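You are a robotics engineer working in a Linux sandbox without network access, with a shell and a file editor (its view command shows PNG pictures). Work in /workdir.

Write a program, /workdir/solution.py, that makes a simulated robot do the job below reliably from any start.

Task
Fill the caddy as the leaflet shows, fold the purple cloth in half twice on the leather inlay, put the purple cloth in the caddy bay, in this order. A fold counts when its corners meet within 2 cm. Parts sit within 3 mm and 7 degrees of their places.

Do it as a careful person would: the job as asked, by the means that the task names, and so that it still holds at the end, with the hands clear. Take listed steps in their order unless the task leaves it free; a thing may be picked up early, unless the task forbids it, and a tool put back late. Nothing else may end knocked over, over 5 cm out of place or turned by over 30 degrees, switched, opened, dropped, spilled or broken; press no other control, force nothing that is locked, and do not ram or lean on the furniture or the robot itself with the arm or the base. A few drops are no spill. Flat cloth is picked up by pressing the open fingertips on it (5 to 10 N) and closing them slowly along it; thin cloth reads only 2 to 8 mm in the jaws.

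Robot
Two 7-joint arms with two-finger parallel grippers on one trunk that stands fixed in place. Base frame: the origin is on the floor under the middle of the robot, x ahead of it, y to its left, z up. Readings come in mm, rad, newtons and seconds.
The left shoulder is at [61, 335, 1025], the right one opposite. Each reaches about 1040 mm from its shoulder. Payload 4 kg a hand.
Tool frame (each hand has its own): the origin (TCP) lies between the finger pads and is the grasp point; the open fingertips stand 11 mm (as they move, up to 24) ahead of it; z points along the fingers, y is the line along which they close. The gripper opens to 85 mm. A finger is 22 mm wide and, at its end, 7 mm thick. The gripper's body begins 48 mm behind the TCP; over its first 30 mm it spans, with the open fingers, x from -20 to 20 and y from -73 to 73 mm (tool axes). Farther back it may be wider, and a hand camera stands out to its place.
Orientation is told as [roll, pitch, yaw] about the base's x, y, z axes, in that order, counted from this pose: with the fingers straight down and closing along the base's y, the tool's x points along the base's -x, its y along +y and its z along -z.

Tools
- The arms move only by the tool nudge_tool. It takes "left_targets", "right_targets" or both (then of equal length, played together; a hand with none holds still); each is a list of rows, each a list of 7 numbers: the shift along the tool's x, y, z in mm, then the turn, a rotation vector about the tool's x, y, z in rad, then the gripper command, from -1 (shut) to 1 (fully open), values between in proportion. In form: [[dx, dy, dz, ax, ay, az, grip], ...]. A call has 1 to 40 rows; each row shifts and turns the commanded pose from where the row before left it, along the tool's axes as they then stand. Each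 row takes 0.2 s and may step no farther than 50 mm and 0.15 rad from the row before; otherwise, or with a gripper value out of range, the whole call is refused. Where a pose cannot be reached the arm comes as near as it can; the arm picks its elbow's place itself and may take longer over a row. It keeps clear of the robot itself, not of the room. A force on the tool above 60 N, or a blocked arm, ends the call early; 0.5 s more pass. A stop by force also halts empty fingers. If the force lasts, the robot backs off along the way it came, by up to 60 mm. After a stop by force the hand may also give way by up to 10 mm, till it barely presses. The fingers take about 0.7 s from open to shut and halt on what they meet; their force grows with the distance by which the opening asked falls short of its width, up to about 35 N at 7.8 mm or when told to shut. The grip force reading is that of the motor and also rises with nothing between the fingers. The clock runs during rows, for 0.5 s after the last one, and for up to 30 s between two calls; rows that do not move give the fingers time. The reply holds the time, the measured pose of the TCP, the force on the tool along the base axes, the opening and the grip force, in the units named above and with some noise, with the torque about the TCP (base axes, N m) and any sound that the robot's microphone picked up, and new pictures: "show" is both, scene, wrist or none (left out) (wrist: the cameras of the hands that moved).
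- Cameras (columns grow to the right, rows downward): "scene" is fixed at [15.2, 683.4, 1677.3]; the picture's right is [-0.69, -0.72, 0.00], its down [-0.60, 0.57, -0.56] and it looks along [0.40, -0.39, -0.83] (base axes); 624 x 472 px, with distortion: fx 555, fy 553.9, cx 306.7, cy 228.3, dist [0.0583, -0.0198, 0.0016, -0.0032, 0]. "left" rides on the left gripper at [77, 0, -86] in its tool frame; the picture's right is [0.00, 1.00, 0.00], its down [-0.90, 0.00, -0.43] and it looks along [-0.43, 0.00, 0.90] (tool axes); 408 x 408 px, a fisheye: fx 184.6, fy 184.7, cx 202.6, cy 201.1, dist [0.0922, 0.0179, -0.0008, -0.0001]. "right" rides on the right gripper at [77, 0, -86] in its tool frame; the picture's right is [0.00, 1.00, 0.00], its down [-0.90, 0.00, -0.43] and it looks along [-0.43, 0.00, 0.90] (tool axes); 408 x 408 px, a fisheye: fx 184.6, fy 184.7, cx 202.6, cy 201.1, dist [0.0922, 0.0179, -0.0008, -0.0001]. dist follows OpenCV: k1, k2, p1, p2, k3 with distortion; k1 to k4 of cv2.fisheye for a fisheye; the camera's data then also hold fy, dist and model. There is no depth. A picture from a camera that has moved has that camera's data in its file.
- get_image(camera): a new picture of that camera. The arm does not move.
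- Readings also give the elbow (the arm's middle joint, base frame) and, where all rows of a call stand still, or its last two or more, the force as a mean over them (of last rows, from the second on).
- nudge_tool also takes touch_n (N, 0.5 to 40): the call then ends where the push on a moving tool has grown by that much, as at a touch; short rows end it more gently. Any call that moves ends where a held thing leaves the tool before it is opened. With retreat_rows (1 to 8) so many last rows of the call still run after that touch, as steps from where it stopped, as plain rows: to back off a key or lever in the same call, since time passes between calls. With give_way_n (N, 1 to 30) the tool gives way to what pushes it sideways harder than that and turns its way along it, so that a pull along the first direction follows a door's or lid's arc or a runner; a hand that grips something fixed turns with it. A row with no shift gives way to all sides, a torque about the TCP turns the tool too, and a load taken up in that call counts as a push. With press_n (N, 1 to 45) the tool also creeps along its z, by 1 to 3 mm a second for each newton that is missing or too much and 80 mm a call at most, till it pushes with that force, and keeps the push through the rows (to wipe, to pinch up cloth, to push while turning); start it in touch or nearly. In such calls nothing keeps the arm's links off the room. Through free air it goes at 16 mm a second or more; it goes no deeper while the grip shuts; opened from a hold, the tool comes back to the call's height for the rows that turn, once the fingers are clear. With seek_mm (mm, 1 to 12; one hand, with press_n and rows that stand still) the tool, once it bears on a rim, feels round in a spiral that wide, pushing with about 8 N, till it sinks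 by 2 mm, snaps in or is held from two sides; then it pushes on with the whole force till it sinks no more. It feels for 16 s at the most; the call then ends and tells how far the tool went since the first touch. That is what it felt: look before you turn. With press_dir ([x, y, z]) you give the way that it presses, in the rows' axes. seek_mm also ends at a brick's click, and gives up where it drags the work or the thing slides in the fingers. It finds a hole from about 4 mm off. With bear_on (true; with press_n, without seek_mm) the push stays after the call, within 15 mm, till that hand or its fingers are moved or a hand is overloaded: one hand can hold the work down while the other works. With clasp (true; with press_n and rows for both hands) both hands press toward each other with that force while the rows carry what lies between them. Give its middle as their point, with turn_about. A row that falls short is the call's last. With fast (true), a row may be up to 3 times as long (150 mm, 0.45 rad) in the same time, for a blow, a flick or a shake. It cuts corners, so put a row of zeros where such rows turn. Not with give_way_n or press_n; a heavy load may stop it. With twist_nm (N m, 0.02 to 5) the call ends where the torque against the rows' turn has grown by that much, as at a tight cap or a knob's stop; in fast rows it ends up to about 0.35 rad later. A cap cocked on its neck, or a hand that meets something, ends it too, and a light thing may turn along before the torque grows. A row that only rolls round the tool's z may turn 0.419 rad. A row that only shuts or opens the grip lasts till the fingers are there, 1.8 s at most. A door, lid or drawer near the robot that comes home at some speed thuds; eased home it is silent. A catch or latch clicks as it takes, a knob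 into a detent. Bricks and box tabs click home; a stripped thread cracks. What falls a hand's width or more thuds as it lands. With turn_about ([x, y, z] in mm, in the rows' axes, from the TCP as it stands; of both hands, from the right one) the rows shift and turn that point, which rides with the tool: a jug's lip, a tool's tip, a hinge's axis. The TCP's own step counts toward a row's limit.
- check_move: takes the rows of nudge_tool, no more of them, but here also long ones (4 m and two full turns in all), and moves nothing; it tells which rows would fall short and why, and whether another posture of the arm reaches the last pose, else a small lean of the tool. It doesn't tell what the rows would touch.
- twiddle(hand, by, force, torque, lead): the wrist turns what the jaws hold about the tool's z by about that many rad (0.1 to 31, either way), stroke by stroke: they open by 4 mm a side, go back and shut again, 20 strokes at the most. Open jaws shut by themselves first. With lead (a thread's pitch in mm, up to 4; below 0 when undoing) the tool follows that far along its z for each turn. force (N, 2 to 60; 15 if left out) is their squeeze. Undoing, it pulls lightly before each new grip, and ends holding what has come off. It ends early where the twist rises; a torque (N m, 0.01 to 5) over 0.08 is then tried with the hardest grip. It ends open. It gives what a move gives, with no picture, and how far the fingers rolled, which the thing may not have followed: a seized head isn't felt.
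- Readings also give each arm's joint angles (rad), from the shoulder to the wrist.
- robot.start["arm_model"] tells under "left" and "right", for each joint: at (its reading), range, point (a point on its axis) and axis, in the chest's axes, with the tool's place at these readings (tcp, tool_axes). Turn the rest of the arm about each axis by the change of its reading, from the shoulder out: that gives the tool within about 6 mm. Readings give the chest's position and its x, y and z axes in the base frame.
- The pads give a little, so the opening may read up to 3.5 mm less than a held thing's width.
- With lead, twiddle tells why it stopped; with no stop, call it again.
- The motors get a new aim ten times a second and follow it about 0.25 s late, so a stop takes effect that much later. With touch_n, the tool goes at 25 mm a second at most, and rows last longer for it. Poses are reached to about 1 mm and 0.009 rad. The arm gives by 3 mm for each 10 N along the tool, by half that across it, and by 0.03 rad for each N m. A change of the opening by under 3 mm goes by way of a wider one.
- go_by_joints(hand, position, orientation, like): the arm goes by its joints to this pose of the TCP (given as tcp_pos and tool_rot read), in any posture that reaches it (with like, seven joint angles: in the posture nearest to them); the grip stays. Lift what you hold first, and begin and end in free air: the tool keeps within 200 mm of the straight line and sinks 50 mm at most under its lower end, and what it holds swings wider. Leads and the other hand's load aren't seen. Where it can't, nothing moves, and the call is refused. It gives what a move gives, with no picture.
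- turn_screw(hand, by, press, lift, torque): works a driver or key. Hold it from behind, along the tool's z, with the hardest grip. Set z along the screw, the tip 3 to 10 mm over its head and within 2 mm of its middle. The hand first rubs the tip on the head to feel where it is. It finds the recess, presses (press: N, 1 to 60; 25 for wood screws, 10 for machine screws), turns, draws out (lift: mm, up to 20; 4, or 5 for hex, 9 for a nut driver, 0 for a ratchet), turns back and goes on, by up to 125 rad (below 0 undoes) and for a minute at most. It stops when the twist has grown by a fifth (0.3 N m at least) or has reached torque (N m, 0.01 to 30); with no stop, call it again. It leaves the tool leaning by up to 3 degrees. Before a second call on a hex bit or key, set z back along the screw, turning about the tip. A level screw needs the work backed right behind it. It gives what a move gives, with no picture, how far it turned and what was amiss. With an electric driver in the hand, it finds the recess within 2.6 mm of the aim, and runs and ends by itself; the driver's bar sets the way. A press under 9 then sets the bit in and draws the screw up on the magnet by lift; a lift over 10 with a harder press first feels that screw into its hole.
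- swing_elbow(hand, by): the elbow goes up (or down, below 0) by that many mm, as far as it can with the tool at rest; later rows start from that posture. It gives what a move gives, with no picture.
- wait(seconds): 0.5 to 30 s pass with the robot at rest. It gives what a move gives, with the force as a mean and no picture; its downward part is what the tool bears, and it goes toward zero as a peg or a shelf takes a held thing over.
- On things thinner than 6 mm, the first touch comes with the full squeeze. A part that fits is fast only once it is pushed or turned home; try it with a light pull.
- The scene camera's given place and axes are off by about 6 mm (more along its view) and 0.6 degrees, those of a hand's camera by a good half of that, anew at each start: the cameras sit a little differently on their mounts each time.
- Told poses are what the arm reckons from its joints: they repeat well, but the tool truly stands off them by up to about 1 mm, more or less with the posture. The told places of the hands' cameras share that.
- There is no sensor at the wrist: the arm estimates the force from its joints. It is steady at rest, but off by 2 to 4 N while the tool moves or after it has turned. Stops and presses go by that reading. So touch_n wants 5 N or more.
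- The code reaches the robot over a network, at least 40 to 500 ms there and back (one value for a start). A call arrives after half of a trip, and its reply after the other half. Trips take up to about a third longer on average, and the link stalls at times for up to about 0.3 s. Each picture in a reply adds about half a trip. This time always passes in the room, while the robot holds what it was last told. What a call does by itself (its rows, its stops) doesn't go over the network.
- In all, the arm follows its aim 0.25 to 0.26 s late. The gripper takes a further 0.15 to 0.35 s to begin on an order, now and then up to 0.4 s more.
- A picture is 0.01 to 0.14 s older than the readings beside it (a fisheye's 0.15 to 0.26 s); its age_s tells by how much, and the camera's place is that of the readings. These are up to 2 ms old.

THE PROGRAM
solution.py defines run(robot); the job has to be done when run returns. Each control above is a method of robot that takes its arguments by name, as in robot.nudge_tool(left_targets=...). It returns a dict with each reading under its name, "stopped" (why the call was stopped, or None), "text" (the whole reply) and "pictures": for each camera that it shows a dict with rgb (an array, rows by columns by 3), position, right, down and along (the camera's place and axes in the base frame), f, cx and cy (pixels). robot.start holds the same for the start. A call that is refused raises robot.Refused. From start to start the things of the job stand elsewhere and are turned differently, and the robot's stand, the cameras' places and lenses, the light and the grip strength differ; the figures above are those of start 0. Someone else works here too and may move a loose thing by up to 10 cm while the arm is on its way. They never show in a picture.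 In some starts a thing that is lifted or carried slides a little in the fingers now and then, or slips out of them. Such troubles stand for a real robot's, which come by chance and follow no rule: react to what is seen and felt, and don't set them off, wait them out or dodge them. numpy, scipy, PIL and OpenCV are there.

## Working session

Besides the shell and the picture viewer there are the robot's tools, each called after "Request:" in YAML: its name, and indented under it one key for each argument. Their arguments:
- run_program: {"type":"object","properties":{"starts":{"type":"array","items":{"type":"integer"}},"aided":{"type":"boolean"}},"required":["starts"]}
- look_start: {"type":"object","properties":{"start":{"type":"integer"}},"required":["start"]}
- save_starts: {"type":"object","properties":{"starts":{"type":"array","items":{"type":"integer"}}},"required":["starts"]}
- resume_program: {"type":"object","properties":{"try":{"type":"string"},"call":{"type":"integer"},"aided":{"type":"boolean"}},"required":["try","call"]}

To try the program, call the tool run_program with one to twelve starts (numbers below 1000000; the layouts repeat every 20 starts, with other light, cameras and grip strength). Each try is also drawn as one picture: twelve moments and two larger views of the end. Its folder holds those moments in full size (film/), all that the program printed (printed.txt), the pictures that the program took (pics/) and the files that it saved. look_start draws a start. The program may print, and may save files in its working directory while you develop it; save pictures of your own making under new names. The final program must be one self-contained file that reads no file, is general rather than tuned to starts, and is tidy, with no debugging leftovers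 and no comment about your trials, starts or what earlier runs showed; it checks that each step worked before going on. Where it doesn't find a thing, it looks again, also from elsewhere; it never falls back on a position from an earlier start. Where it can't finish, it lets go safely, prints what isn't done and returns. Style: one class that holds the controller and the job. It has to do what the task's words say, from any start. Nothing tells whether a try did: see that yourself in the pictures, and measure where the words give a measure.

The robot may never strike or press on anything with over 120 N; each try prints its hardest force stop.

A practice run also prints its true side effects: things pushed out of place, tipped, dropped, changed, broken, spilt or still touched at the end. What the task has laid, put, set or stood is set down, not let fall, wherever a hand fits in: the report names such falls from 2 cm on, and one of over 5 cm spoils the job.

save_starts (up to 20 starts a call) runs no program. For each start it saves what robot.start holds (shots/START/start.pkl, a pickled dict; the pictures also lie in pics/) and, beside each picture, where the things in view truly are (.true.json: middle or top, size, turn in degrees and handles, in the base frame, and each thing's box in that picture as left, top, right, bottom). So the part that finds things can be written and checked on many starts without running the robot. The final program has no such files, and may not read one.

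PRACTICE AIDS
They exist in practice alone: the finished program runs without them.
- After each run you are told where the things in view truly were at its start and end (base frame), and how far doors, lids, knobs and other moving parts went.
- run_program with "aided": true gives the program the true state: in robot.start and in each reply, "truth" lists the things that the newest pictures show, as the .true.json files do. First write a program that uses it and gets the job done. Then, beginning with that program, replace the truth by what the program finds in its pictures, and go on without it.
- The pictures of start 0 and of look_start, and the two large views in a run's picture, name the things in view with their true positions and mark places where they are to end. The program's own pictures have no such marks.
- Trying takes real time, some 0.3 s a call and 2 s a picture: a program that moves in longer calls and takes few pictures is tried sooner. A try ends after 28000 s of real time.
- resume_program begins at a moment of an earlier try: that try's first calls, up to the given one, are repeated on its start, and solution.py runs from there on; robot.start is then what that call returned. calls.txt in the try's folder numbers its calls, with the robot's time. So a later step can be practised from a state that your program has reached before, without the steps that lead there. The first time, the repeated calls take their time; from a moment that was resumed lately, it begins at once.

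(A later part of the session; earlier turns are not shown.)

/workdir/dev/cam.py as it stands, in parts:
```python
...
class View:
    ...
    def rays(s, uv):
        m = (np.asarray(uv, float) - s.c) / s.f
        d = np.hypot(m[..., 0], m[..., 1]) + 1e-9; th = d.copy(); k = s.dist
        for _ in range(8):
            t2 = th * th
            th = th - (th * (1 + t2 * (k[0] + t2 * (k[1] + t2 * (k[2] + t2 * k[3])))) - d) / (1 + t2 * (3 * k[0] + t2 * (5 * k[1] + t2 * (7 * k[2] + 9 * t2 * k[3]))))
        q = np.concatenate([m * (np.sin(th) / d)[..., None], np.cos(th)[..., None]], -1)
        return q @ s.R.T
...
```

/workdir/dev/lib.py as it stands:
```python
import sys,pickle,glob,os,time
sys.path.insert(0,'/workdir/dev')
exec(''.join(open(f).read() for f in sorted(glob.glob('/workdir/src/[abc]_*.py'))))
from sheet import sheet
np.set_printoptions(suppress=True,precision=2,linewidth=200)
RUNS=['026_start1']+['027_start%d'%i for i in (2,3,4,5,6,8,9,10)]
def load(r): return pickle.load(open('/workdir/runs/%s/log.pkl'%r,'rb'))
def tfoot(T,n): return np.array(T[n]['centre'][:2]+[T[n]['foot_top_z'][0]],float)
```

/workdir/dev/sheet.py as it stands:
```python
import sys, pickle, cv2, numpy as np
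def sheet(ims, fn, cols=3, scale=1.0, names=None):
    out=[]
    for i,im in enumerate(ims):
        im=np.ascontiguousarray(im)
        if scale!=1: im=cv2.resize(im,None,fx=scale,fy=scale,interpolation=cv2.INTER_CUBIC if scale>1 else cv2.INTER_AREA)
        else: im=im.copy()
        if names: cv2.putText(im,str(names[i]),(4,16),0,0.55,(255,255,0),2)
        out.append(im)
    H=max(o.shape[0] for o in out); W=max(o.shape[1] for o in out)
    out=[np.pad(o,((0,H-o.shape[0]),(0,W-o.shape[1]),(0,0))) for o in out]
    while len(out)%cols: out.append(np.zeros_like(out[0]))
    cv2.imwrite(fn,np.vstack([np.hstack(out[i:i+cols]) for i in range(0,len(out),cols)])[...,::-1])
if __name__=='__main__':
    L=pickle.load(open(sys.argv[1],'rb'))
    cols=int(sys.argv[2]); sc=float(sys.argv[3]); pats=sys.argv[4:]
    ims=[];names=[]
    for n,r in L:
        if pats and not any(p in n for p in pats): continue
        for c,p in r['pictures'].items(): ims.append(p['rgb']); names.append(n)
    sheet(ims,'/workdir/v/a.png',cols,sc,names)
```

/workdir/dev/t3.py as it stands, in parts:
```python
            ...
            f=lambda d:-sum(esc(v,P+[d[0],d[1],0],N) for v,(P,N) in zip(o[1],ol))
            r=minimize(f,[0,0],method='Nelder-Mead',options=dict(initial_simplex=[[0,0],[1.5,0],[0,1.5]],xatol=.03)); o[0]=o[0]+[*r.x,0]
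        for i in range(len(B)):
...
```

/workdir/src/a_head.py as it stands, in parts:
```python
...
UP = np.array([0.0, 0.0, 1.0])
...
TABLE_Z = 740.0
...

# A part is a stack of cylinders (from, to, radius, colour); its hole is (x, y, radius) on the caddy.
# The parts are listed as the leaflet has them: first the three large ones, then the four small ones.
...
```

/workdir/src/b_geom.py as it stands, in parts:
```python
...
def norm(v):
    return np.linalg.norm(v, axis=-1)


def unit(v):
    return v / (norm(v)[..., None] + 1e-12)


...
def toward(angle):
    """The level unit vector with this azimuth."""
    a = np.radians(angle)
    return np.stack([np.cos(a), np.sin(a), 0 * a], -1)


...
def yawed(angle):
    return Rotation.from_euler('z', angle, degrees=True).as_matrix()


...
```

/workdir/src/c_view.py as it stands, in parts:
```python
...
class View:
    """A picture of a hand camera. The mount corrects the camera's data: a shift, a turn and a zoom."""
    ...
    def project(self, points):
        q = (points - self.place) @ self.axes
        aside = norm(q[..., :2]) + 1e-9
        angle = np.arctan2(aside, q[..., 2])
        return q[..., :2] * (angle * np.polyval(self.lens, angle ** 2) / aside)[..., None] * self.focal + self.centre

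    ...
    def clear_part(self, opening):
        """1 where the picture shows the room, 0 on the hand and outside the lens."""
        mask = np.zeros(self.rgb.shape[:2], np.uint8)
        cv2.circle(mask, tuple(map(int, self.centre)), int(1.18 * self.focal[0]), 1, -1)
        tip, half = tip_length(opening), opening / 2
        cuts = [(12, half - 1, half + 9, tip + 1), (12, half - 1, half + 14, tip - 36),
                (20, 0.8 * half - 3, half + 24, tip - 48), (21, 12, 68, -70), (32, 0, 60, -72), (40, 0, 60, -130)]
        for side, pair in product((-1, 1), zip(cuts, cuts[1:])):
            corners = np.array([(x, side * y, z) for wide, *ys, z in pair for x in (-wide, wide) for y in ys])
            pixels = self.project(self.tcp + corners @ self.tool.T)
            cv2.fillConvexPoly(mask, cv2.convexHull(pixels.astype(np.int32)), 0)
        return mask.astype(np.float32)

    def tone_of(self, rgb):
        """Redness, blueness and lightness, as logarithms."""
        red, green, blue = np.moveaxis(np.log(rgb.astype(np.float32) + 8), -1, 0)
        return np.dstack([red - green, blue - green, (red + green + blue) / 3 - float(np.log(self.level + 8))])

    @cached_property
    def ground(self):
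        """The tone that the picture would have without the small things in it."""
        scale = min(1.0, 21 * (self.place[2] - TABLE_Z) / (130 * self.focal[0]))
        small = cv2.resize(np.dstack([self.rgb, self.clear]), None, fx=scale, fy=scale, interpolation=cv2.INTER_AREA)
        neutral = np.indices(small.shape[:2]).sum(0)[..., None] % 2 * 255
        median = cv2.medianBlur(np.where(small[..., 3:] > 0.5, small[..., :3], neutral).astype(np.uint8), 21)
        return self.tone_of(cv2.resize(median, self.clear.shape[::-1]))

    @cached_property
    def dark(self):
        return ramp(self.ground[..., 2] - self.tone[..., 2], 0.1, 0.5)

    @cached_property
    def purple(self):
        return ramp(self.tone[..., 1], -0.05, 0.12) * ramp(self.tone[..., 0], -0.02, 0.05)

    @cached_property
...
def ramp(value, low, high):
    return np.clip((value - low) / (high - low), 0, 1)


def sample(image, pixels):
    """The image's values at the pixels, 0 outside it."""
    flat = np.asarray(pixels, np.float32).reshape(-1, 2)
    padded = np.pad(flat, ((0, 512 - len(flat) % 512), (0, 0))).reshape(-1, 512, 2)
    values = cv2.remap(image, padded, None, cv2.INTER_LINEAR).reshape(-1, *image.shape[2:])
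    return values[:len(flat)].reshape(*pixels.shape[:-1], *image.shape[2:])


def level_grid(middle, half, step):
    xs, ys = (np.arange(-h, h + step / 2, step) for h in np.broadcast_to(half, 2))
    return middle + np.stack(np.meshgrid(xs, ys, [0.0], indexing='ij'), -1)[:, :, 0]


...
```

View /workdir/v/a.png

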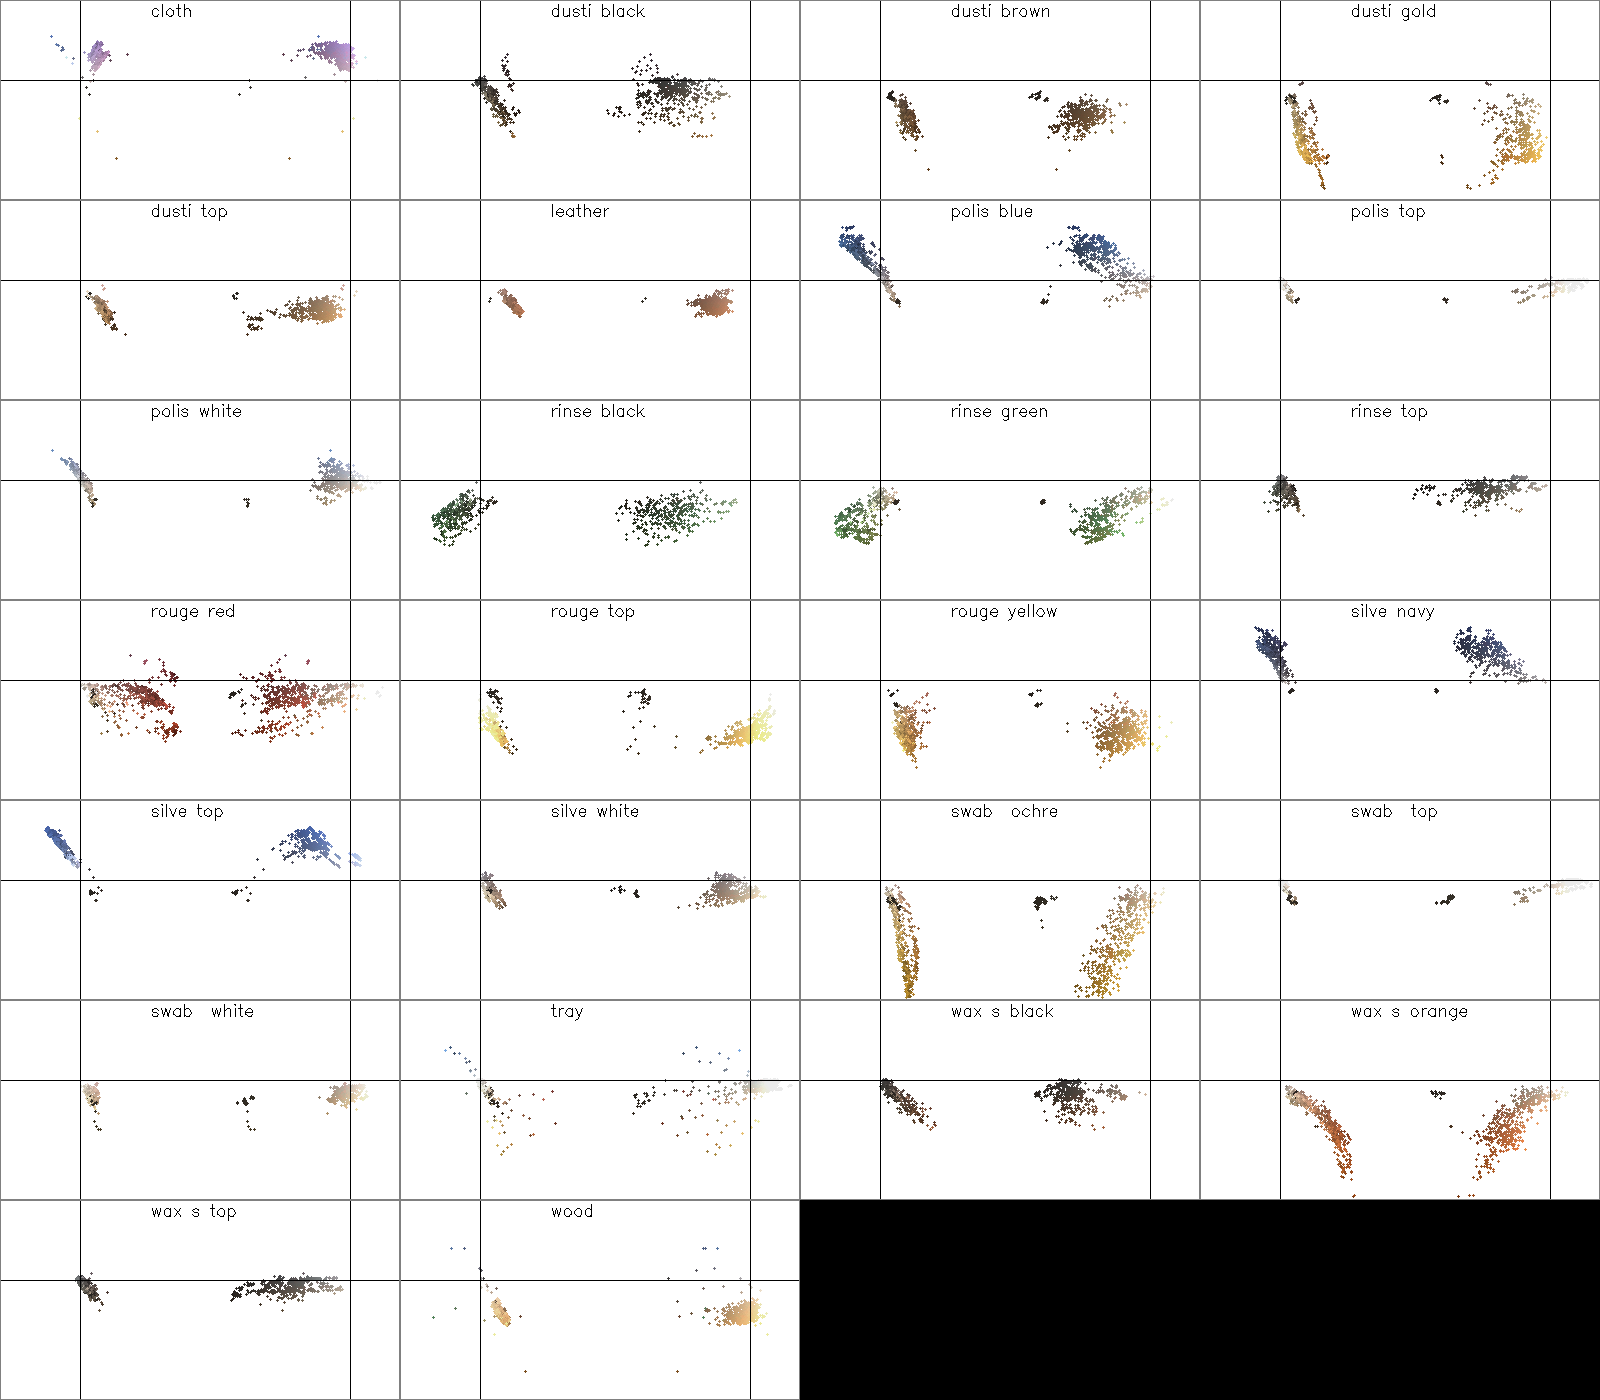

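```bash
cd /workdir; python - <<'E'
s=open('/workdir/src/a_head.py').read()
a=s.index("# A part is a stack")
s=s[:a]+'''# Colours as the mean and the spread of redness, blueness and lightness (see View.tone_of).
COLOURS = {
    'white': ((0.05, -0.07, 0.05), (0.06, 0.08, 0.35)), 'black': ((0.07, -0.11, -1.05), (0.11, 0.11, 0.35)),
    'green': ((-0.27, -0.42, -0.75), (0.13, 0.16, 0.40)), 'blue': ((-0.19, 0.30, -0.70), (0.11, 0.13, 0.38)),
    'ochre': ((0.24, -0.70, -0.65), (0.08, 0.25, 0.40)), 'yellow': ((0.20, -0.53, -0.15), (0.07, 0.13, 0.30)),
    'brown': ((0.26, -0.34, -0.80), (0.06, 0.09, 0.35)), 'orange': ((0.48, -0.45, -0.60), (0.11, 0.20, 0.30)),
    'red': ((0.66, -0.20, -0.90), (0.17, 0.14, 0.35))}

# A part is a stack of cylinders (from, to, radius, colour); its hole is (x, y, radius) on the caddy.
# The parts are listed as the leaflet has them: first the three large ones, then the four small ones.
Part = namedtuple('Part', 'name width height grip_at hole bands')
PARTS = (
    Part('silver dip jar', 48, 50, 46, (123.8, 59.5, 24.2), ((0, 37, 23.5, 'white'), (37, 50, 24, 'blue'))),
    Part('rinse bottle', 32, 74, 52, (125.8, -61.5, 16.3),
         ((0, 58, 15.5, 'green'), (58, 60, 13.5, 'green'), (60, 74, 8.75, 'black'))),
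    Part('polish bottle', 38, 80, 58, (125.8, -3.0, 19.3),
         ((0, 64, 18.5, 'blue'), (64, 66, 15, 'blue'), (66, 80, 11.75, 'white'))),
    Part('rouge stick', 27, 58, 50, (66.1, 65.4, 13.85), ((0, 42, 13.3, 'red'), (42, 58, 13.3, 'yellow'))),
    Part('wax stick', 19, 60, 50, (66.1, -26.8, 9.9), ((0, 47, 9.25, 'orange'), (47, 60, 9.25, 'black'))),
    Part('swab tube', 23, 64, 52, (66.1, 17.8, 11.85), ((0, 52, 10.75, 'ochre'), (52, 64, 11.25, 'white'))),
    Part('dusting brush', 19, 73, 60, (66.1, -68.5, 7.8),
         ((0, 37, 6.75, 'black'), (37, 50, 7.3, 'ochre'), (50, 60, 7.8, 'brown'), (60, 73, 9, 'brown'))),
)
Sighting = namedtuple('Sighting', 'foot axis score')
'''
open('/workdir/src/a_head.py','w').write(s)
s=open('/workdir/src/c_view.py').read()
s=s.replace('''    @cached_property
    def dark(self):''','''    @cached_property
    def colours(self):
        """For each of COLOURS, how surely a pixel shows a small thing of that colour (or its white label)."""
        mean, spread = np.array(list(COLOURS.values()), np.float32).transpose(1, 0, 2)
        match = np.exp(-0.2 * (((self.tone[:, :, None] - mean) / spread) ** 2).sum(-1))
        match[..., 2:] = np.maximum(match[..., 2:], 0.4 * match[..., :1])
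        return match * ramp(norm((self.tone - self.ground) / [0.1, 0.13, 0.3]), 0.5, 1.5)[..., None]

    @cached_property
    def dark(self):''')
open('/workdir/src/c_view.py','w').write(s)
E
cat > src/c_wparts.py <<'E'


# ---------------------------------------------------------------- the parts

def likeness(views, part, feet, axis):
    """How well the pictures' colours agree with the part being at each of the feet, from 0 to 1."""
    tops = [band[1] for band in part.bands[:-1]]
    kinds = np.array([list(COLOURS).index(band[3]) for band in part.bands])
    heights = np.linspace(3, part.height - 3, 8)
    radii = np.array([band[2] for band in part.bands])[np.searchsorted(tops, heights)]
    points = feet[:, None] + heights[:, None] * axis
    total, weights = 0.0, 0.1
    for view in views:
        sight = unit(view.place - points)
        rise = sight @ axis
        shown = kinds[np.searchsorted(tops, heights + radii * rise / np.sqrt(1.001 - rise ** 2))]
        column, row = np.moveaxis(np.clip(np.rint(view.project(points)), 0, len(view.clear) - 1).astype(int), -1, 0)
        weight = view.clear[row, column] * np.minimum(400 / norm(view.place - points), 1.5) ** 2 / len(heights)
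        total, weights = total + (weight * view.colours[row, column, shown]).sum(1), weights + weight.sum(1)
    return total / weights


def first_hit(bands, eye, rays):
    """For rays from the eye, in the part's frame: the band that each meets (-1 for none) and how far off."""
    low, high, radius = (np.array([band[i] for band in bands])[:, None] for i in range(3))
    flat, inward = (rays[:, :2] ** 2).sum(1) + 1e-12, -rays[:, :2] @ eye[:2]
    square = inward ** 2 - flat * (eye[:2] @ eye[:2] - radius ** 2)
    root, ends = np.sqrt(np.maximum(square, 0)), (np.array([low, high]) - eye[2]) / (rays[:, 2] + 1e-12)
    near, far = np.maximum((inward - root) / flat, ends.min(0)), np.minimum((inward + root) / flat, ends.max(0))
    near = np.where((square > 0) & (near < far), near, np.inf)
    return np.where(np.isfinite(near.min(0)), near.argmin(0), -1), near.min(0)


def outline(part, foot, axis, place):
    """The points where a camera at the place sees the part's colour change, and the way across each edge."""
    outward = unit(np.cross(axis, np.cross(place - foot, axis)))
    frame = np.array([outward, np.cross(axis, outward), axis])
    eye, points, tangents = frame @ (place - foot), [], []
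    for low, high, radius, _ in part.bands:
        ring = toward(np.arange(0, 360, 115 / radius))
        points += [radius * ring + low * UP, radius * ring + high * UP]
        tangents += [np.cross(UP, ring)] * 2
        if eye[0] > radius:
            heights = np.arange(low + 1, high, 2 * norm(eye) / eye[0])[:, None]
            for side in (-1, 1):
                points.append(radius * toward(side * np.degrees(np.arccos(radius / eye[0]))) + heights * UP)
                tangents.append(np.ones_like(heights) * UP)
    points = np.vstack(points)
    across = unit(np.cross(points - eye, np.vstack(tangents)))
    names = np.array([band[3] for band in part.bands] + ['none'])
    one, other = (names[first_hit(part.bands, eye, unit(points + d * across - eye))[0]] for d in (-0.4, 0.4))
    keep = (one != other) & (first_hit(part.bands, eye, unit(points - eye))[1] > norm(points - eye) - 1)
    return foot + points[keep] @ frame, across[keep] @ frame


def fit_part(views, part, foot, axis, span=4.0):
    """Moves a standing part (also up and down) or a lying one (also round) onto the edges in the pictures."""
    lying, middle = axis[2] < 0.5, foot + axis * part.height / 2
    edges = []
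    for view in views:
        points, across = outline(part, foot, axis, view.place)
        pixels = view.project(points)
        clear = sample(cv2.erode(view.clear, np.ones((7, 7))), pixels) > 0.99
        if clear.sum() > 12:
            edges.append((view, points[clear] - middle, unit(view.project(points + 0.1 * across) - pixels)[clear]))

    def contrast(shifts, turn=0.0):
        total = 0.0
        for view, points, across in edges:
            pixels = view.project(middle + shifts[..., None, :] + points @ yawed(turn).T)
            total += np.sqrt(norm(sample(view.rgb, pixels + across) - sample(view.rgb, pixels - across)) + 4).mean(-1)
        return total / len(edges)

    def moved(change):
        return (change * [1, 1, 0], change[2]) if lying else (change, 0.0)

    if not edges:
        return Sighting(foot, axis, 0.0)
    shifts = level_grid(np.zeros(3), span, span / 4).reshape(-1, 3)
    first = shifts[contrast(shifts).argmax()]
    best = minimize(lambda change: 0.004 * change[2] ** 2 - contrast(*moved(change)), first, method='Nelder-Mead',
                    options=dict(initial_simplex=np.vstack([first, first + np.diag([0.8, 0.8, 2])]), xatol=0.05))
    shift, turn = moved(best.x)
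    axis = yawed(turn) @ axis
    foot = middle + shift - axis * part.height / 2
    return Sighting(foot, axis, likeness(views, part, foot[None], axis)[0] * ramp(-best.fun, 3, 8))


def sightings(views, part, feet, lying=False, count=3):
    """The most likely places of a part among the feet, each fitted to the pictures."""
    axes = toward(np.arange(0, 360, 15.0)) if lying else [UP]
    starts = np.array([feet + lying * (UP * part.width / 2 - axis * part.height / 2) for axis in axes])
    scores = np.array([likeness(views, part, start, axis) for start, axis in zip(starts, axes)])
    found = []
    for _ in range(count):
        way, i = np.unravel_index(scores.argmax(), scores.shape)
        found.append(fit_part(views, part, starts[way, i], axes[way], 6.0))
        scores[:, norm(feet - feet[i]) < 25] = -1
    return sorted(found, key=lambda sighting: -sighting.score)
E
cat > dev/t8.py <<'E'
from lib import *
cal=pickle.load(open('/workdir/v/cal.pkl','rb'))
for run in RUNS:
    L=load(run); T=L[8][1]['T']; D=dict(L); t0=time.time(); c,m,lf,inl=cal[run]
    V=[View(D['sv%d'%k],'left',m) for k in range(5)]
    feet=level_grid(np.array([520,-30,742.]),[340,400],4).reshape(-1,3)
    loc=(feet-lf[:3])@yawed(lf[3]); feet=feet[~((loc[:,0]>-10)&(abs(loc[:,1])<220))&(feet[:,1]<c[1]-105)]
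    o=[]
    for p in PARTS:
        S=sightings(V,p,feet); b=tfoot(T,p.name)
        good=[s for s in S if norm((s.foot-b)[:2])<8]; bad=[s for s in S if norm((s.foot-b)[:2])>=8]
        who=[q.name[:3] for q in PARTS if norm((tfoot(T,q.name)-bad[0].foot)[:2])<30]
        o.append('%s %.2f/%.2f%s e%.1f'%(p.name[:3],good[0].score if good else -1,bad[0].score,''.join(who),norm((good[0].foot-b)[:2]) if good else 99))
    print(run[4:],' | '.join(o),'t%.0f'%(time.time()-t0))
E
python dev/t8.py
```

```text
start1 sil -1.00/0.23pol e99.0 | rin 0.38/0.11 e1.1 | pol 0.49/0.15swa e0.8 | rou 0.27/0.09 e0.7 | wax 0.52/0.16 e1.7 | swa -1.00/0.16swa e99.0 | dus 0.45/0.08 e1.5 t3
start2 sil 0.58/0.32pol e0.9 | rin 0.35/0.21dus e1.0 | pol -1.00/0.27dus e99.0 | rou 0.62/0.14 e2.0 | wax 0.36/0.08 e0.6 | swa 0.60/0.28dus e0.8 | dus 0.45/0.03 e1.2 t3
start3 sil 0.84/0.25pol e1.0 | rin 0.53/0.10 e1.5 | pol 0.57/0.30sil e1.9 | rou 0.55/0.20 e2.2 | wax 0.41/0.25 e1.4 | swa -1.00/0.35dus e99.0 | dus 0.56/0.29 e1.4 t3
start4 sil 0.62/0.31pol e0.6 | rin 0.47/0.19wax e1.3 | pol 0.64/0.22swa e1.1 | rou 0.52/0.12 e0.9 | wax 0.52/0.10 e1.3 | swa 0.62/0.21rou e0.9 | dus 0.62/0.08 e0.8 t3
start5 sil 0.66/0.26pol e1.1 | rin 0.47/0.13 e0.5 | pol 0.56/0.25 e0.7 | rou -1.00/0.18 e99.0 | wax 0.68/0.20 e0.6 | swa 0.45/0.24 e1.3 | dus 0.29/0.05 e0.4 t3
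start6 sil 0.53/0.41pol e0.2 | rin 0.46/0.12wax e0.2 | pol 0.32/0.18swa e0.2 | rou 0.41/0.10 e1.0 | wax 0.41/0.15 e0.8 | swa 0.59/0.18rin e0.8 | dus 0.68/0.17 e0.3 t3
start8 sil 0.79/0.19pol e0.3 | rin 0.16/0.09 e0.8 | pol -1.00/0.20 e99.0 | rou 0.60/0.16 e0.9 | wax 0.52/0.06 e0.7 | swa 0.63/0.29 e1.0 | dus 0.67/0.10 e0.3 t3
start9 sil 0.50/0.28pol e1.5 | rin 0.37/0.16 e1.8 | pol 0.54/0.11 e1.6 | rou 0.65/0.12 e2.5 | wax 0.43/0.14 e2.1 | swa -1.00/0.13 e99.0 | dus 0.36/0.10pol e3.5 t4
start10 sil 0.69/0.27pol e0.7 | rin 0.55/0.10 e1.8 | pol -1.00/0.38sil e99.0 | rou 0.36/0.12 e1.2 | wax 0.47/0.00 e1.4 | swa -1.00/0.17 e99.0 | dus 0.69/0.08 e1.4 t4
```

```bash
cd /workdir; cat > dev/t9.py <<'E'
from lib import *
cal=pickle.load(open('/workdir/v/cal.pkl','rb'))
ims=[]
for ri,pi in eval(sys.argv[1]):
    run=RUNS[ri]; L=load(run); T=L[8][1]['T']; D=dict(L); c,m,lf,inl=cal[run]; p=PARTS[pi]; b=tfoot(T,p.name)
    V=[View(D['sv%d'%k],'left',m) for k in range(5)]
    print(run,p.name,b,likeness(V,p,b[None],UP),[likeness([v],p,b[None],UP)[0].round(2) for v in V],fit_part(V,p,b,UP))
    for v in V:
        u=v.project(b+[0,0,35]); x0,y0=np.clip(u-20,0,368).astype(int)
        k=[list(COLOURS).index(p.bands[i][3]) for i in (0,-1)]
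        e=np.dstack([v.colours[...,k[0]],v.colours[...,k[1]],(1-v.clear)*.6])*255
        for a in (v.rgb,e): ims.append(cv2.resize(a[y0:y0+40,x0:x0+40].astype(np.uint8),None,fx=3,fy=3,interpolation=cv2.INTER_NEAREST))
sheet(ims,'/workdir/v/a.png',10)
E
python dev/t9.py "[(0,0),(0,5),(1,2),(2,5),(4,3),(6,2),(7,5),(8,2),(8,5)]"
```

```text
026_start1 silver dip jar [315.  94. 740.] [0.48] [np.float64(0.0), np.float64(0.65), np.float64(0.58), np.float64(0.0), np.float64(0.0)] Sighting(foot=array([313.82,  93.44, 739.39]), axis=array([0., 0., 1.]), score=np.float64(0.18979970626273368))
026_start1 swab tube [557. -22. 744.] [0.42] [np.float64(0.49), np.float64(0.33), np.float64(0.53), np.float64(0.33), np.float64(0.11)] Sighting(foot=array([557.97, -21.97, 745.07]), axis=array([0., 0., 1.]), score=np.float64(0.4120033232060432))
027_start2 polish bottle [ 634. -130.  744.] [0.42] [np.float64(0.32), np.float64(0.44), np.float64(0.49), np.float64(0.25), np.float64(0.42)] Sighting(foot=array([ 635.26, -130.2 ,  747.  ]), axis=array([0., 0., 1.]), score=np.float64(0.44258049349394946))
027_start3 swab tube [333.  19. 740.] [0.28] [np.float64(0.28), np.float64(0.0), np.float64(0.4), np.float64(0.0), np.float64(0.0)] Sighting(foot=array([332.58,  20.14, 739.86]), axis=array([0., 0., 1.]), score=np.float64(0.1301486200996822))
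027_start5 rouge stick [ 370. -169.  740.] [0.45] [np.float64(0.2), np.float64(0.35), np.float64(0.53), np.float64(0.36), np.float64(0.0)] Sighting(foot=array([ 368.54, -168.31,  741.59]), axis=array([0., 0., 1.]), score=np.float64(0.4586212800849896))
027_start8 polish bottle [399.  60. 740.] [0.43] [np.float64(0.45), np.float64(0.56), np.float64(0.37), np.float64(0.0), np.float64(0.47)] Sighting(foot=array([398.77,  59.94, 741.1 ]), axis=array([0., 0., 1.]), score=np.float64(0.4029201043925645))
027_start9 swab tube [242. -19. 740.] [0.4] [np.float64(0.0), np.float64(0.0), np.float64(0.61), np.float64(0.0), np.float64(0.0)] Sighting(foot=array([240.89, -18.94, 740.13]), axis=array([0., 0., 1.]), score=np.float64(0.23221273740142798))
027_start10 polish bottle [481.   4. 741.] [0.5] [np.float64(0.37), np.float64(0.43), np.float64(0.49), np.float64(0.41), np.float64(0.52)] Sighting(foot=array([480.79,   3.59, 742.27]), axis=array([0., 0., 1.]), score=np.float64(0.4906148601211768))
027_start10 swab tube [ 591. -105.  744.] [0.27] [np.float64(0.33), np.float64(0.31), np.float64(0.21), np.float64(0.25), np.float64(0.19)] Sighting(foot=array([ 591.86, -105.62,  745.65]), axis=array([0., 0., 1.]), score=np.float64(0.18157566187560956))
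```

View /workdir/v/a.png

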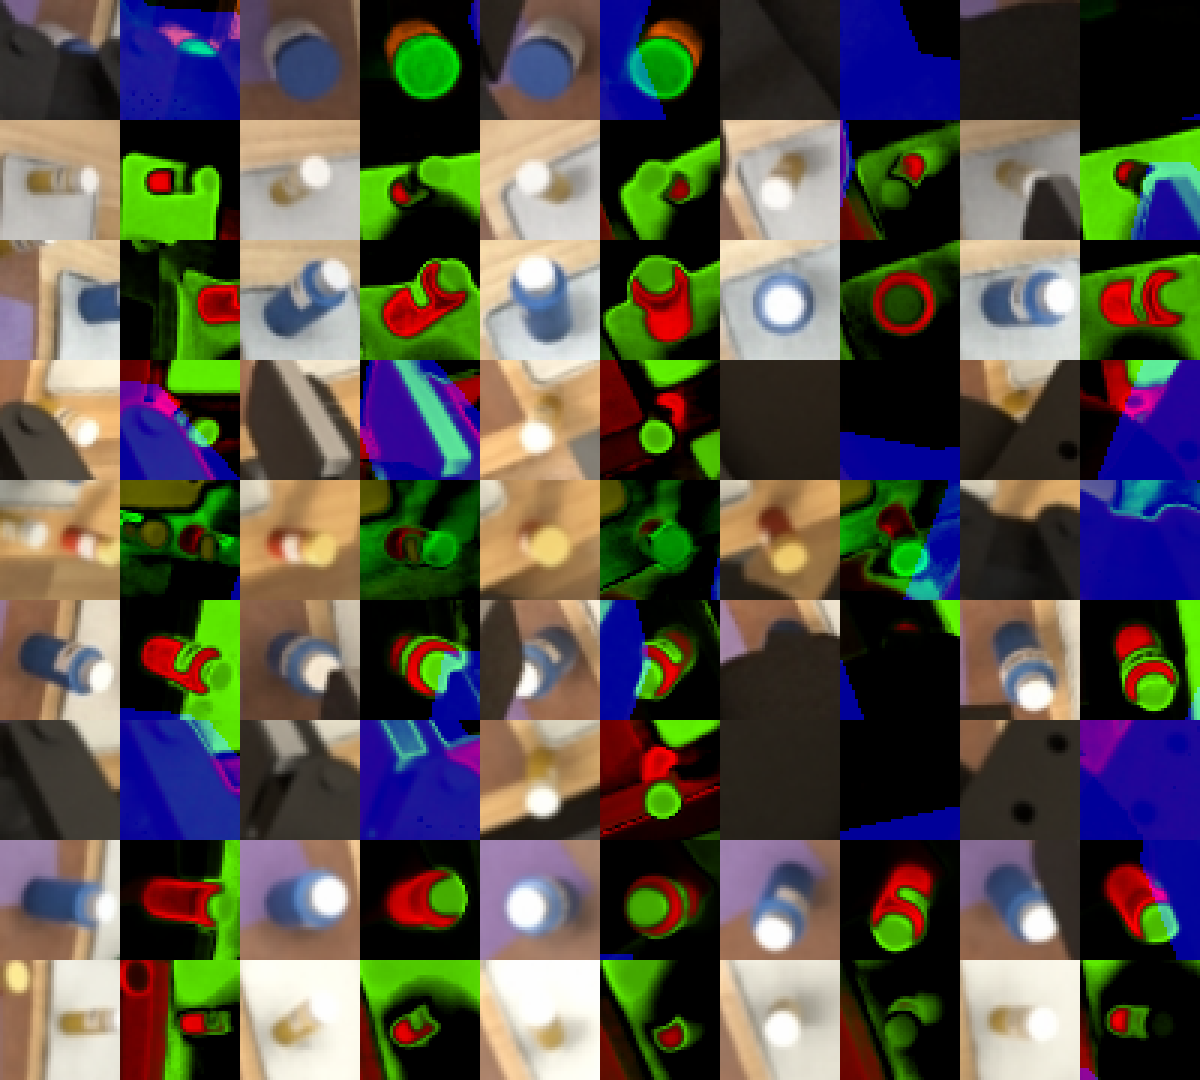

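```bash
cd /workdir; python - <<'E'
s=open('/workdir/src/c_view.py').read()
s=s.replace("(21, 12, 68, -70), (32, 0, 60, -72), (40, 0, 60, -130)]","(21, 12, 68, -70)]\n        mask[int(self.centre[1] + 0.6 * self.focal[1]):] = 0")
s=s.replace("(130 * self.focal[0])","(105 * self.focal[0])")
open('/workdir/src/c_view.py','w').write(s)
s=open('/workdir/src/c_wparts.py').read()
s=s.replace("def fit_part(views, part, foot, axis, span=4.0):","def fit_part(views, part, foot, axis, span=6.0):")
s=s.replace("""    shifts = level_grid(np.zeros(3), span, span / 4).reshape(-1, 3)
    first = shifts[contrast(shifts).argmax()]
""","""    shifts = level_grid(np.zeros(3), span, 1.5).reshape(-1, 3)
    first = shifts[((contrast(shifts) - 2) * np.sqrt(likeness(views, part, foot + shifts, axis))).argmax()]
""")
s=s.replace("axes[way], 6.0))","axes[way], 15.0))").replace("count=3","count=5").replace("ramp(-best.fun, 3, 8)","(-best.fun - 3) / 4")
open('/workdir/src/c_wparts.py','w').write(s)
E
python dev/t8.py
```

```text
start1 sil 0.72/0.30pol e1.3 | rin 0.48/0.29wax e1.1 | pol 0.66/0.33rou e0.8 | rou 0.67/0.17 e0.6 | wax 1.20/0.19rou e1.7 | swa 0.47/0.27rou e1.0 | dus 0.68/0.20 e1.5 t5
start2 sil 0.75/0.40pol e0.5 | rin 0.51/0.23 e1.1 | pol -1.00/0.39dus e99.0 | rou 0.89/0.26 e2.0 | wax 0.65/0.30 e0.6 | swa 0.81/0.35dus e0.7 | dus -1.00/0.24 e99.0 t4
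start3 sil 1.25/0.32pol e1.1 | rin 1.04/0.19 e1.5 | pol 0.86/0.33swa e2.0 | rou 0.69/0.30 e1.9 | wax 0.92/0.28 e1.5 | swa 0.59/0.20 e0.3 | dus 1.21/0.57 e1.4 t5
start4 sil 0.93/0.42pol e0.6 | rin 0.59/0.15 e1.3 | pol 1.05/0.31 e1.1 | rou 0.81/0.16 e1.2 | wax 0.95/0.21 e1.3 | swa 0.94/0.45 e0.9 | dus 1.11/0.29 e0.8 t6
start5 sil 0.83/0.35pol e1.1 | rin -1.00/0.20 e99.0 | pol 0.71/0.37swa e0.7 | rou -1.00/0.32 e99.0 | wax 1.17/0.23 e0.7 | swa 0.69/0.22swa e1.6 | dus 0.37/0.19 e0.3 t6
start6 sil 0.68/0.51pol e0.1 | rin 0.66/0.35wax e0.2 | pol -1.00/0.28swa e99.0 | rou 0.69/0.16 e0.6 | wax 0.89/0.23 e0.9 | swa 0.75/0.15 e0.3 | dus 1.16/0.36 e0.4 t6
start8 sil 1.18/0.34pol e0.3 | rin 0.57/0.26rin e0.9 | pol 0.57/0.22 e0.5 | rou 1.01/0.36 e1.0 | wax 0.98/0.29rin e0.8 | swa 1.13/0.31 e1.0 | dus 1.24/0.64 e0.2 t6
start9 sil 0.61/0.37pol e1.5 | rin 0.49/0.25wax e1.9 | pol 0.68/0.13 e1.6 | rou 0.90/0.20 e2.4 | wax 0.72/0.23 e2.1 | swa 0.59/0.28 e3.0 | dus 0.49/0.16 e3.4 t6
start10 sil 1.00/0.36pol e1.7 | rin 0.99/0.18 e1.7 | pol 0.68/0.48sil e0.5 | rou -1.00/0.48 e99.0 | wax 0.61/0.30 e1.4 | swa -1.00/0.24 e99.0 | dus 1.27/0.31 e1.4 t6
```

```bash
cd /workdir; cat > dev/t10.py <<'E'
from lib import *
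cal=pickle.load(open('/workdir/v/cal.pkl','rb'))
ims=[]
for ri,pi in eval(sys.argv[1]):
    run=RUNS[ri]; L=load(run); T=L[8][1]['T']; D=dict(L); c,m,lf,inl=cal[run]; p=PARTS[pi]; b=tfoot(T,p.name)
    V=[View(D['sv%d'%k],'left',m) for k in range(5)]
    g=level_grid(np.array([520,-30,742.]),[340,400],4)
    s=likeness(V,p,g.reshape(-1,3),UP).reshape(g.shape[:2])
    im=cv2.applyColorMap(np.clip(s*400,0,255).astype(np.uint8),cv2.COLORMAP_INFERNO)[...,::-1].copy()
    cv2.circle(im,(int((b[1]-g[0,0,1])/4),int((b[0]-g[0,0,0])/4)),8,(0,255,0),1)
    ims.append(im[::-1,::-1])
sheet(ims,'/workdir/v/a.png',3,2)
E
python dev/t10.py "[(1,2),(1,6),(4,1),(4,3),(8,3),(8,5)]"
```

```text
(no output)
```

View /workdir/v/a.png

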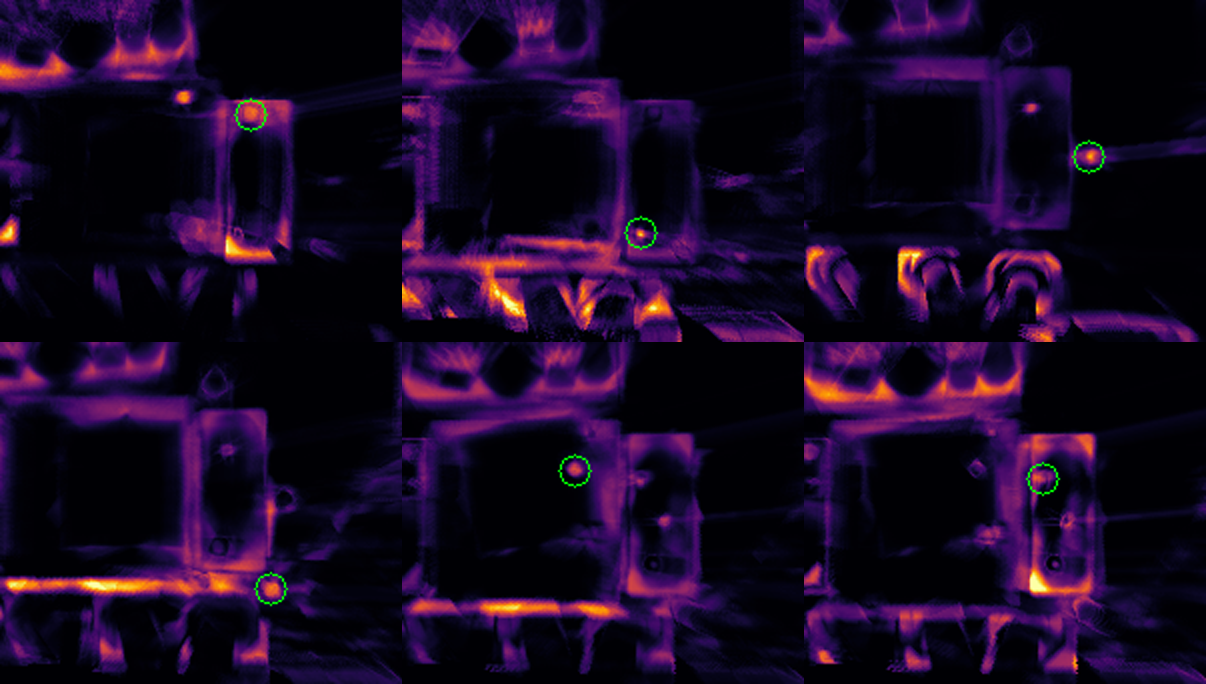

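```bash
cd /workdir; python - <<'E'
s=open('/workdir/src/c_view.py').read()
s=s.replace("        match[..., 2:] = np.maximum(match[..., 2:], 0.4 * match[..., :1])\n","").replace(" (or its white label)","")
open('/workdir/src/c_view.py','w').write(s)
s=open('/workdir/src/c_wparts.py').read()
a=s.index("def likeness"); b=s.index("def first_hit")
s=s[:a]+'''def likeness(views, part, feet, axis):
    """How well the pictures show both the body's and the top's colour with the part at each of the feet."""
    tops = [band[1] for band in part.bands[:-1]]
    kinds = np.array([list(COLOURS).index(band[3]) for band in part.bands])
    heights = np.linspace(0, part.height - 8, 7)
    radii = np.array([band[2] for band in part.bands])[np.searchsorted(tops, heights)]
    points = feet[:, None] + heights[:, None] * axis
    total, weights = 0.0, 0.4
    for view in views:
        rise = unit(view.place - points) @ axis
        shown = kinds[np.searchsorted(tops, heights + radii * rise / np.sqrt(1.001 - rise ** 2))]
        column, row = np.moveaxis(np.clip(np.rint(view.project(points)), 0, len(view.clear) - 1).astype(int), -1, 0)
        weight = view.clear[row, column] * np.minimum(400 / norm(view.place - points), 1.5) ** 2
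        weight = np.array([weight * (shown == kinds[0]), weight * (shown != kinds[0])])
        total, weights = total + (weight * view.colours[row, column, shown]).sum(2), weights + weight.sum(2)
    return np.sqrt(np.prod(total / weights + 0.01, axis=0))


'''+s[b:]
a=s.index("def sightings")
s=s[:a]+'''def sightings(views, part, grid, allowed, lying=False, count=4):
    """The most likely places of a part on the allowed points of a grid, each fitted to the pictures."""
    axes = toward(np.arange(0, 360, 15.0)) if lying else [UP]
    feet = np.array([grid + lying * (UP * part.width / 2 - axis * part.height / 2) for axis in axes])
    radius = round((part.width / 2 + 16) / norm(grid[1, 0] - grid[0, 0]))
    ring = cv2.circle(np.zeros((2 * radius + 1,) * 2, np.uint8), (radius, radius), radius, 1)
    scores = np.zeros(feet.shape[:-1], np.float32)
    for score, starts, axis in zip(scores, feet, axes):
        score[allowed] = likeness(views, part, starts[allowed], axis)
        score -= 0.6 * cv2.dilate(score, ring)
    found = []
    for _ in range(count):
        best = np.unravel_index(scores.argmax(), scores.shape)
        found.append(fit_part(views, part, feet[best], axes[best[0]], 12.0))
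        scores[:, norm(grid - grid[best[1:]]) < 25] = -1
    return sorted(found, key=lambda sighting: -sighting.score)
'''
open('/workdir/src/c_wparts.py','w').write(s)
s=open('/workdir/dev/t8.py').read()
s=s.replace(".reshape(-1,3)","").replace("feet=feet[~((loc[:,0]>-10)&(abs(loc[:,1])<220))&(feet[:,1]<c[1]-105)]","ok=~((loc[...,0]>-10)&(abs(loc[...,1])<220))&(feet[...,1]<c[1]-105)&(feet[...,0]>inl[0]-225)").replace("sightings(V,p,feet)","sightings(V,p,feet,ok)")
open('/workdir/dev/t8.py','w').write(s)
E
python dev/t8.py
```

```text
start1 sil -1.00/0.17wax e99.0 | rin 0.50/0.11wax e1.2 | pol 0.59/0.08rou e0.8 | rou 0.61/0.19dus e1.1 | wax 1.21/0.26dus e1.7 | swa 0.48/0.15wax e1.0 | dus 0.42/0.13rou e2.2 t8
start2 sil 0.47/0.28pol e0.6 | rin 0.51/0.14dus e1.1 | pol 0.78/0.14 e1.3 | rou 0.76/0.09 e2.0 | wax 0.57/0.20 e0.6 | swa 0.77/0.20dus e0.8 | dus 1.06/0.17 e1.3 t6
start3 sil 1.15/0.05pol e0.8 | rin 0.96/0.12 e1.5 | pol 0.80/0.45sil e2.0 | rou 0.44/0.22wax e1.8 | wax 0.95/0.17 e1.5 | swa 0.54/0.52wax e0.5 | dus 1.29/0.25wax e1.4 t7
start4 sil 0.52/0.06pol e0.6 | rin 0.59/0.08 e1.4 | pol 1.00/0.14sil e1.2 | rou 0.66/0.08 e1.1 | wax 0.92/0.19 e1.3 | swa 0.89/0.34rou e0.9 | dus 1.18/0.11 e0.8 t6
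start5 sil 0.81/0.16pol e1.2 | rin 0.61/0.08 e0.5 | pol 0.80/0.07sil e0.7 | rou 0.33/0.12wax e1.8 | wax 1.19/0.15 e0.6 | swa 0.60/0.27wax e1.7 | dus 0.24/0.15 e0.4 t6
start6 sil 0.50/0.07pol e0.2 | rin 0.71/0.11dus e0.3 | pol 0.53/0.14 e0.3 | rou 0.48/0.09 e0.6 | wax 0.72/0.21 e0.9 | swa 0.69/0.18wax e0.3 | dus 1.19/0.18 e0.4 t6
start8 sil 0.99/0.05pol e0.5 | rin 0.53/0.13dus e0.9 | pol 0.66/0.13sil e0.5 | rou 1.07/0.22 e1.0 | wax 1.02/0.20swa e0.7 | swa 1.10/0.31pol e1.0 | dus 1.28/0.53 e0.2 t6
start9 sil 0.47/0.16pol e1.6 | rin 0.49/0.08wax e1.9 | pol 0.51/0.09sil e1.5 | rou 0.86/0.23swa e2.4 | wax 0.73/0.21 e2.2 | swa 0.54/0.42wax e3.7 | dus 0.52/0.12pol e6.7 t5
start10 sil 0.78/0.09 e1.1 | rin 1.04/0.13 e1.8 | pol 0.66/0.12 e0.6 | rou 0.60/0.13wax e1.5 | wax 0.59/0.21 e1.4 | swa 0.28/0.23 e1.0 | dus 1.30/0.18wax e1.4 t6
```

```bash
cd /workdir; cat > dev/t11.py <<'E'
from lib import *
cal=pickle.load(open('/workdir/v/cal.pkl','rb'))
rng=np.random.default_rng(0)
for run in RUNS:
    L=load(run); D=dict(L[::-1]); t0=time.time(); c,m,lf,inl=cal[run]; o=[]
    for p in PARTS:
        if p.name+':hover' not in D: continue
        V=[View(D[p.name+k],'left',m) for k in (':top',':hover')]; b=tfoot(D[p.name+':top']['T'],p.name)
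        s=fit_part(V,p,np.r_[b[:2]+rng.uniform(-3,3,2),742],UP)
        other=max(fit_part(V,q,s.foot,UP).score for q in PARTS if q is not p)
        o.append('%s %.1f/%.1f %+.1f %+.1f %+.0f'%(p.name[:2],s.score,other,*(s.foot-b)))
    print(run[9:],' | '.join(o))
E
python dev/t11.py
```

```text
1 si 0.1/0.0 -0.5 -1.2 -1 | ri 0.4/0.2 +0.0 +0.6 -0 | po 0.2/0.1 +0.4 +1.1 -0 | ro 0.6/0.1 +1.2 +0.2 -1 | wa 1.0/0.2 -0.0 -0.4 -0 | sw 0.4/0.1 +0.2 -0.2 -2 | du 0.5/0.3 -0.0 +0.5 -4
2 si 0.1/0.0 -0.1 -0.1 -1 | ri 0.6/0.1 +0.5 +0.1 -1 | po 0.0/0.0 -0.2 +1.2 +0 | ro 0.5/0.1 +0.9 +0.7 -3 | wa 0.1/0.0 -0.6 +0.1 -1 | sw 1.1/0.2 +0.7 +1.1 -2 | du 1.0/0.2 -1.4 +1.3 -6
3 si 0.1/0.0 +0.2 -0.7 -2 | ri 0.1/0.1 +1.1 +0.8 +0 | po 0.7/0.1 +1.2 -0.8 -2 | ro 0.1/0.1 +1.3 -0.6 -3 | wa 0.8/0.3 +0.3 -0.7 -3 | sw 0.4/0.1 +0.1 -0.7 -2 | du 1.2/0.2 +0.3 -0.4 -7
4 si 0.1/0.1 -0.7 -0.5 -3 | ri 0.3/0.2 +0.6 +0.8 +1 | po 0.1/0.3 -0.0 +0.4 +1 | ro 0.5/0.1 -0.0 +0.2 +0 | wa 1.1/0.1 -0.1 +0.3 -2 | sw 0.7/0.2 +0.3 +0.1 -2 | du 1.0/0.2 -0.0 -0.0 -5
5 si 0.1/0.0 +1.4 +0.1 -1 | ri 0.1/0.0 +0.2 +1.3 -1 | po 0.8/0.1 +0.0 +0.4 -1 | wa 0.1/0.0 +0.2 +0.3 -4 | du 0.1/0.1 +3.0 +0.3 +2
6 si 0.1/0.1 +0.4 -0.1 +2 | ri 0.4/0.2 -0.4 +0.8 -1 | po 0.5/0.1 +0.3 +0.4 -1 | ro 0.2/0.2 +0.7 +0.8 -1 | wa 0.7/0.2 -0.3 +0.9 -2 | sw 0.8/0.1 -0.1 +0.6 -2 | du 0.9/0.2 -1.6 +0.4 -3
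8 si 0.1/0.1 +0.4 +0.2 -4 | ri 0.5/0.1 +0.6 -0.2 -1 | po 0.2/0.2 +0.8 -0.1 -1 | ro 0.2/0.2 +0.2 +0.2 -1 | wa 1.3/0.2 +0.0 +0.2 -3 | sw 0.7/0.2 -0.1 +0.8 -1 | du 1.1/0.2 +0.5 -0.1 -1
9 si 0.1/0.1 +1.7 +0.5 -0 | ri 0.1/0.0 -0.2 +0.8 -0 | po 0.7/0.1 -0.4 -0.3 -0 | ro 0.6/0.1 +0.8 +0.3 -1 | wa 0.7/0.2 -0.4 +0.4 -3 | sw 0.8/0.1 -0.1 -0.1 -1 | du 0.8/0.1 -1.5 +0.2 -4
10 si 0.1/0.0 -0.3 +0.4 -1 | ri 0.6/0.1 -0.0 +0.3 +1 | po 0.7/0.1 -0.0 +0.3 -0 | ro 0.2/0.4 +0.1 +0.1 -2 | wa 0.3/0.2 +0.7 -1.0 +0 | sw 0.0/0.0 -0.1 +0.5 -3 | du 1.2/0.3 -0.7 +0.5 -6
```

```bash
cd /workdir; python - <<'E'
s=open('/workdir/src/c_view.py').read()
s=s.replace("21 * (self.place[2] - TABLE_Z) / (105 * self.focal[0])","21 * max(self.place[2] - TABLE_Z - 60, 80) / (95 * self.focal[0])")
open('/workdir/src/c_view.py','w').write(s)
s=open('/workdir/src/c_wparts.py').read()
s=s.replace("total, weights = 0.0, 0.4","total, weights = 0.15, 1.0").replace("total / weights + 0.01","total / weights")
open('/workdir/src/c_wparts.py','w').write(s)
E
cat > dev/t12.py <<'E'
from lib import *
cal=pickle.load(open('/workdir/v/cal.pkl','rb'))
def esc(v,P,N):
    uv=v.project(P); n=unit(v.project(P+.1*N)-uv); ok=sample(v.clear,uv)>.99
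    return (np.sqrt(norm(sample(v.rgb,uv+n)-sample(v.rgb,uv-n))+4)[ok].mean() if ok.sum()>20 else 0)
OBS={p.name:[] for p in PARTS}
for run in RUNS:
    L=load(run); m=cal[run][1]
    VV=[(View(r,'left',m),r['T']) for t,r in L if t.endswith((':top',':hover'))]
    for p in PARTS:
        b=tfoot(L[8][1]['T'],p.name)
        V=[v for v,T in VV if norm(tfoot(T,p.name)-b)<1 and norm(v.place-b)<300 and (sample(v.clear,v.project(b+[[0,0,0],[0,0,p.height]]))>.99).all()][:5]
        for v in V: v.tone=None
        if len(V)>1: OBS[p.name].append([b,V])
for p in PARTS:
    B=[list(b) for b in p.bands]; obs=OBS[p.name]
    mk=lambda B:p._replace(bands=B)
    for it in range(2):
        for o in obs:
            ol=[outline(mk(B),o[0],UP,v.place) for v in o[1]]
            r=minimize(lambda d:-sum(esc(v,P+[d[0],d[1],0],N) for v,(P,N) in zip(o[1],ol)),[0,0],method='Nelder-Mead',options=dict(initial_simplex=[[0,0],[1,0],[0,1]],xatol=.05)); o[0]=o[0]+[*r.x,0]
        for i in range(len(B)):
            for j in (2,1):
                best=[]
                for d in (np.arange(-.5,.6,.25) if j==2 else np.arange(-2,2.1,1)):
                    C=[list(b) for b in B]; C[i][j]+=float(d)
                    if j==1 and i+1<len(B): C[i+1][0]=C[i][1]
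                    if any(c[1]<=c[0] for c in C): continue
                    best.append((sum(esc(v,*outline(mk(C),o[0],UP,v.place)) for o in obs for v in o[1]),C))
                B=max(best,key=lambda x:x[0])[1]
    print(p.name,sum(len(o[1]) for o in obs),B)
E
python dev/t12.py
```

```text
silver dip jar 23 [[0, 37.0, 23.75, 'white'], [37.0, 48.0, 23.5, 'blue']]
rinse bottle 18 [[0, 58.0, 15.75, 'green'], [58.0, 60.0, 13.75, 'green'], [60.0, 74.0, 8.75, 'black']]
polish bottle 22 [[0, 64.0, 18.5, 'blue'], [64.0, 67.0, 14.75, 'blue'], [67.0, 79.0, 11.75, 'white']]
rouge stick 39 [[0, 41.0, 12.8, 'red'], [41.0, 57.0, 13.05, 'yellow']]
wax stick 38 [[0, 46.0, 9.25, 'orange'], [46.0, 59.0, 9.0, 'black']]
swab tube 29 [[0, 51.0, 11.25, 'ochre'], [51.0, 63.0, 11.0, 'white']]
dusting brush 35 [[0, 39.0, 6.75, 'black'], [39.0, 51.0, 7.8, 'ochre'], [51.0, 58.0, 7.55, 'brown'], [58.0, 69.0, 8.5, 'brown']]
```

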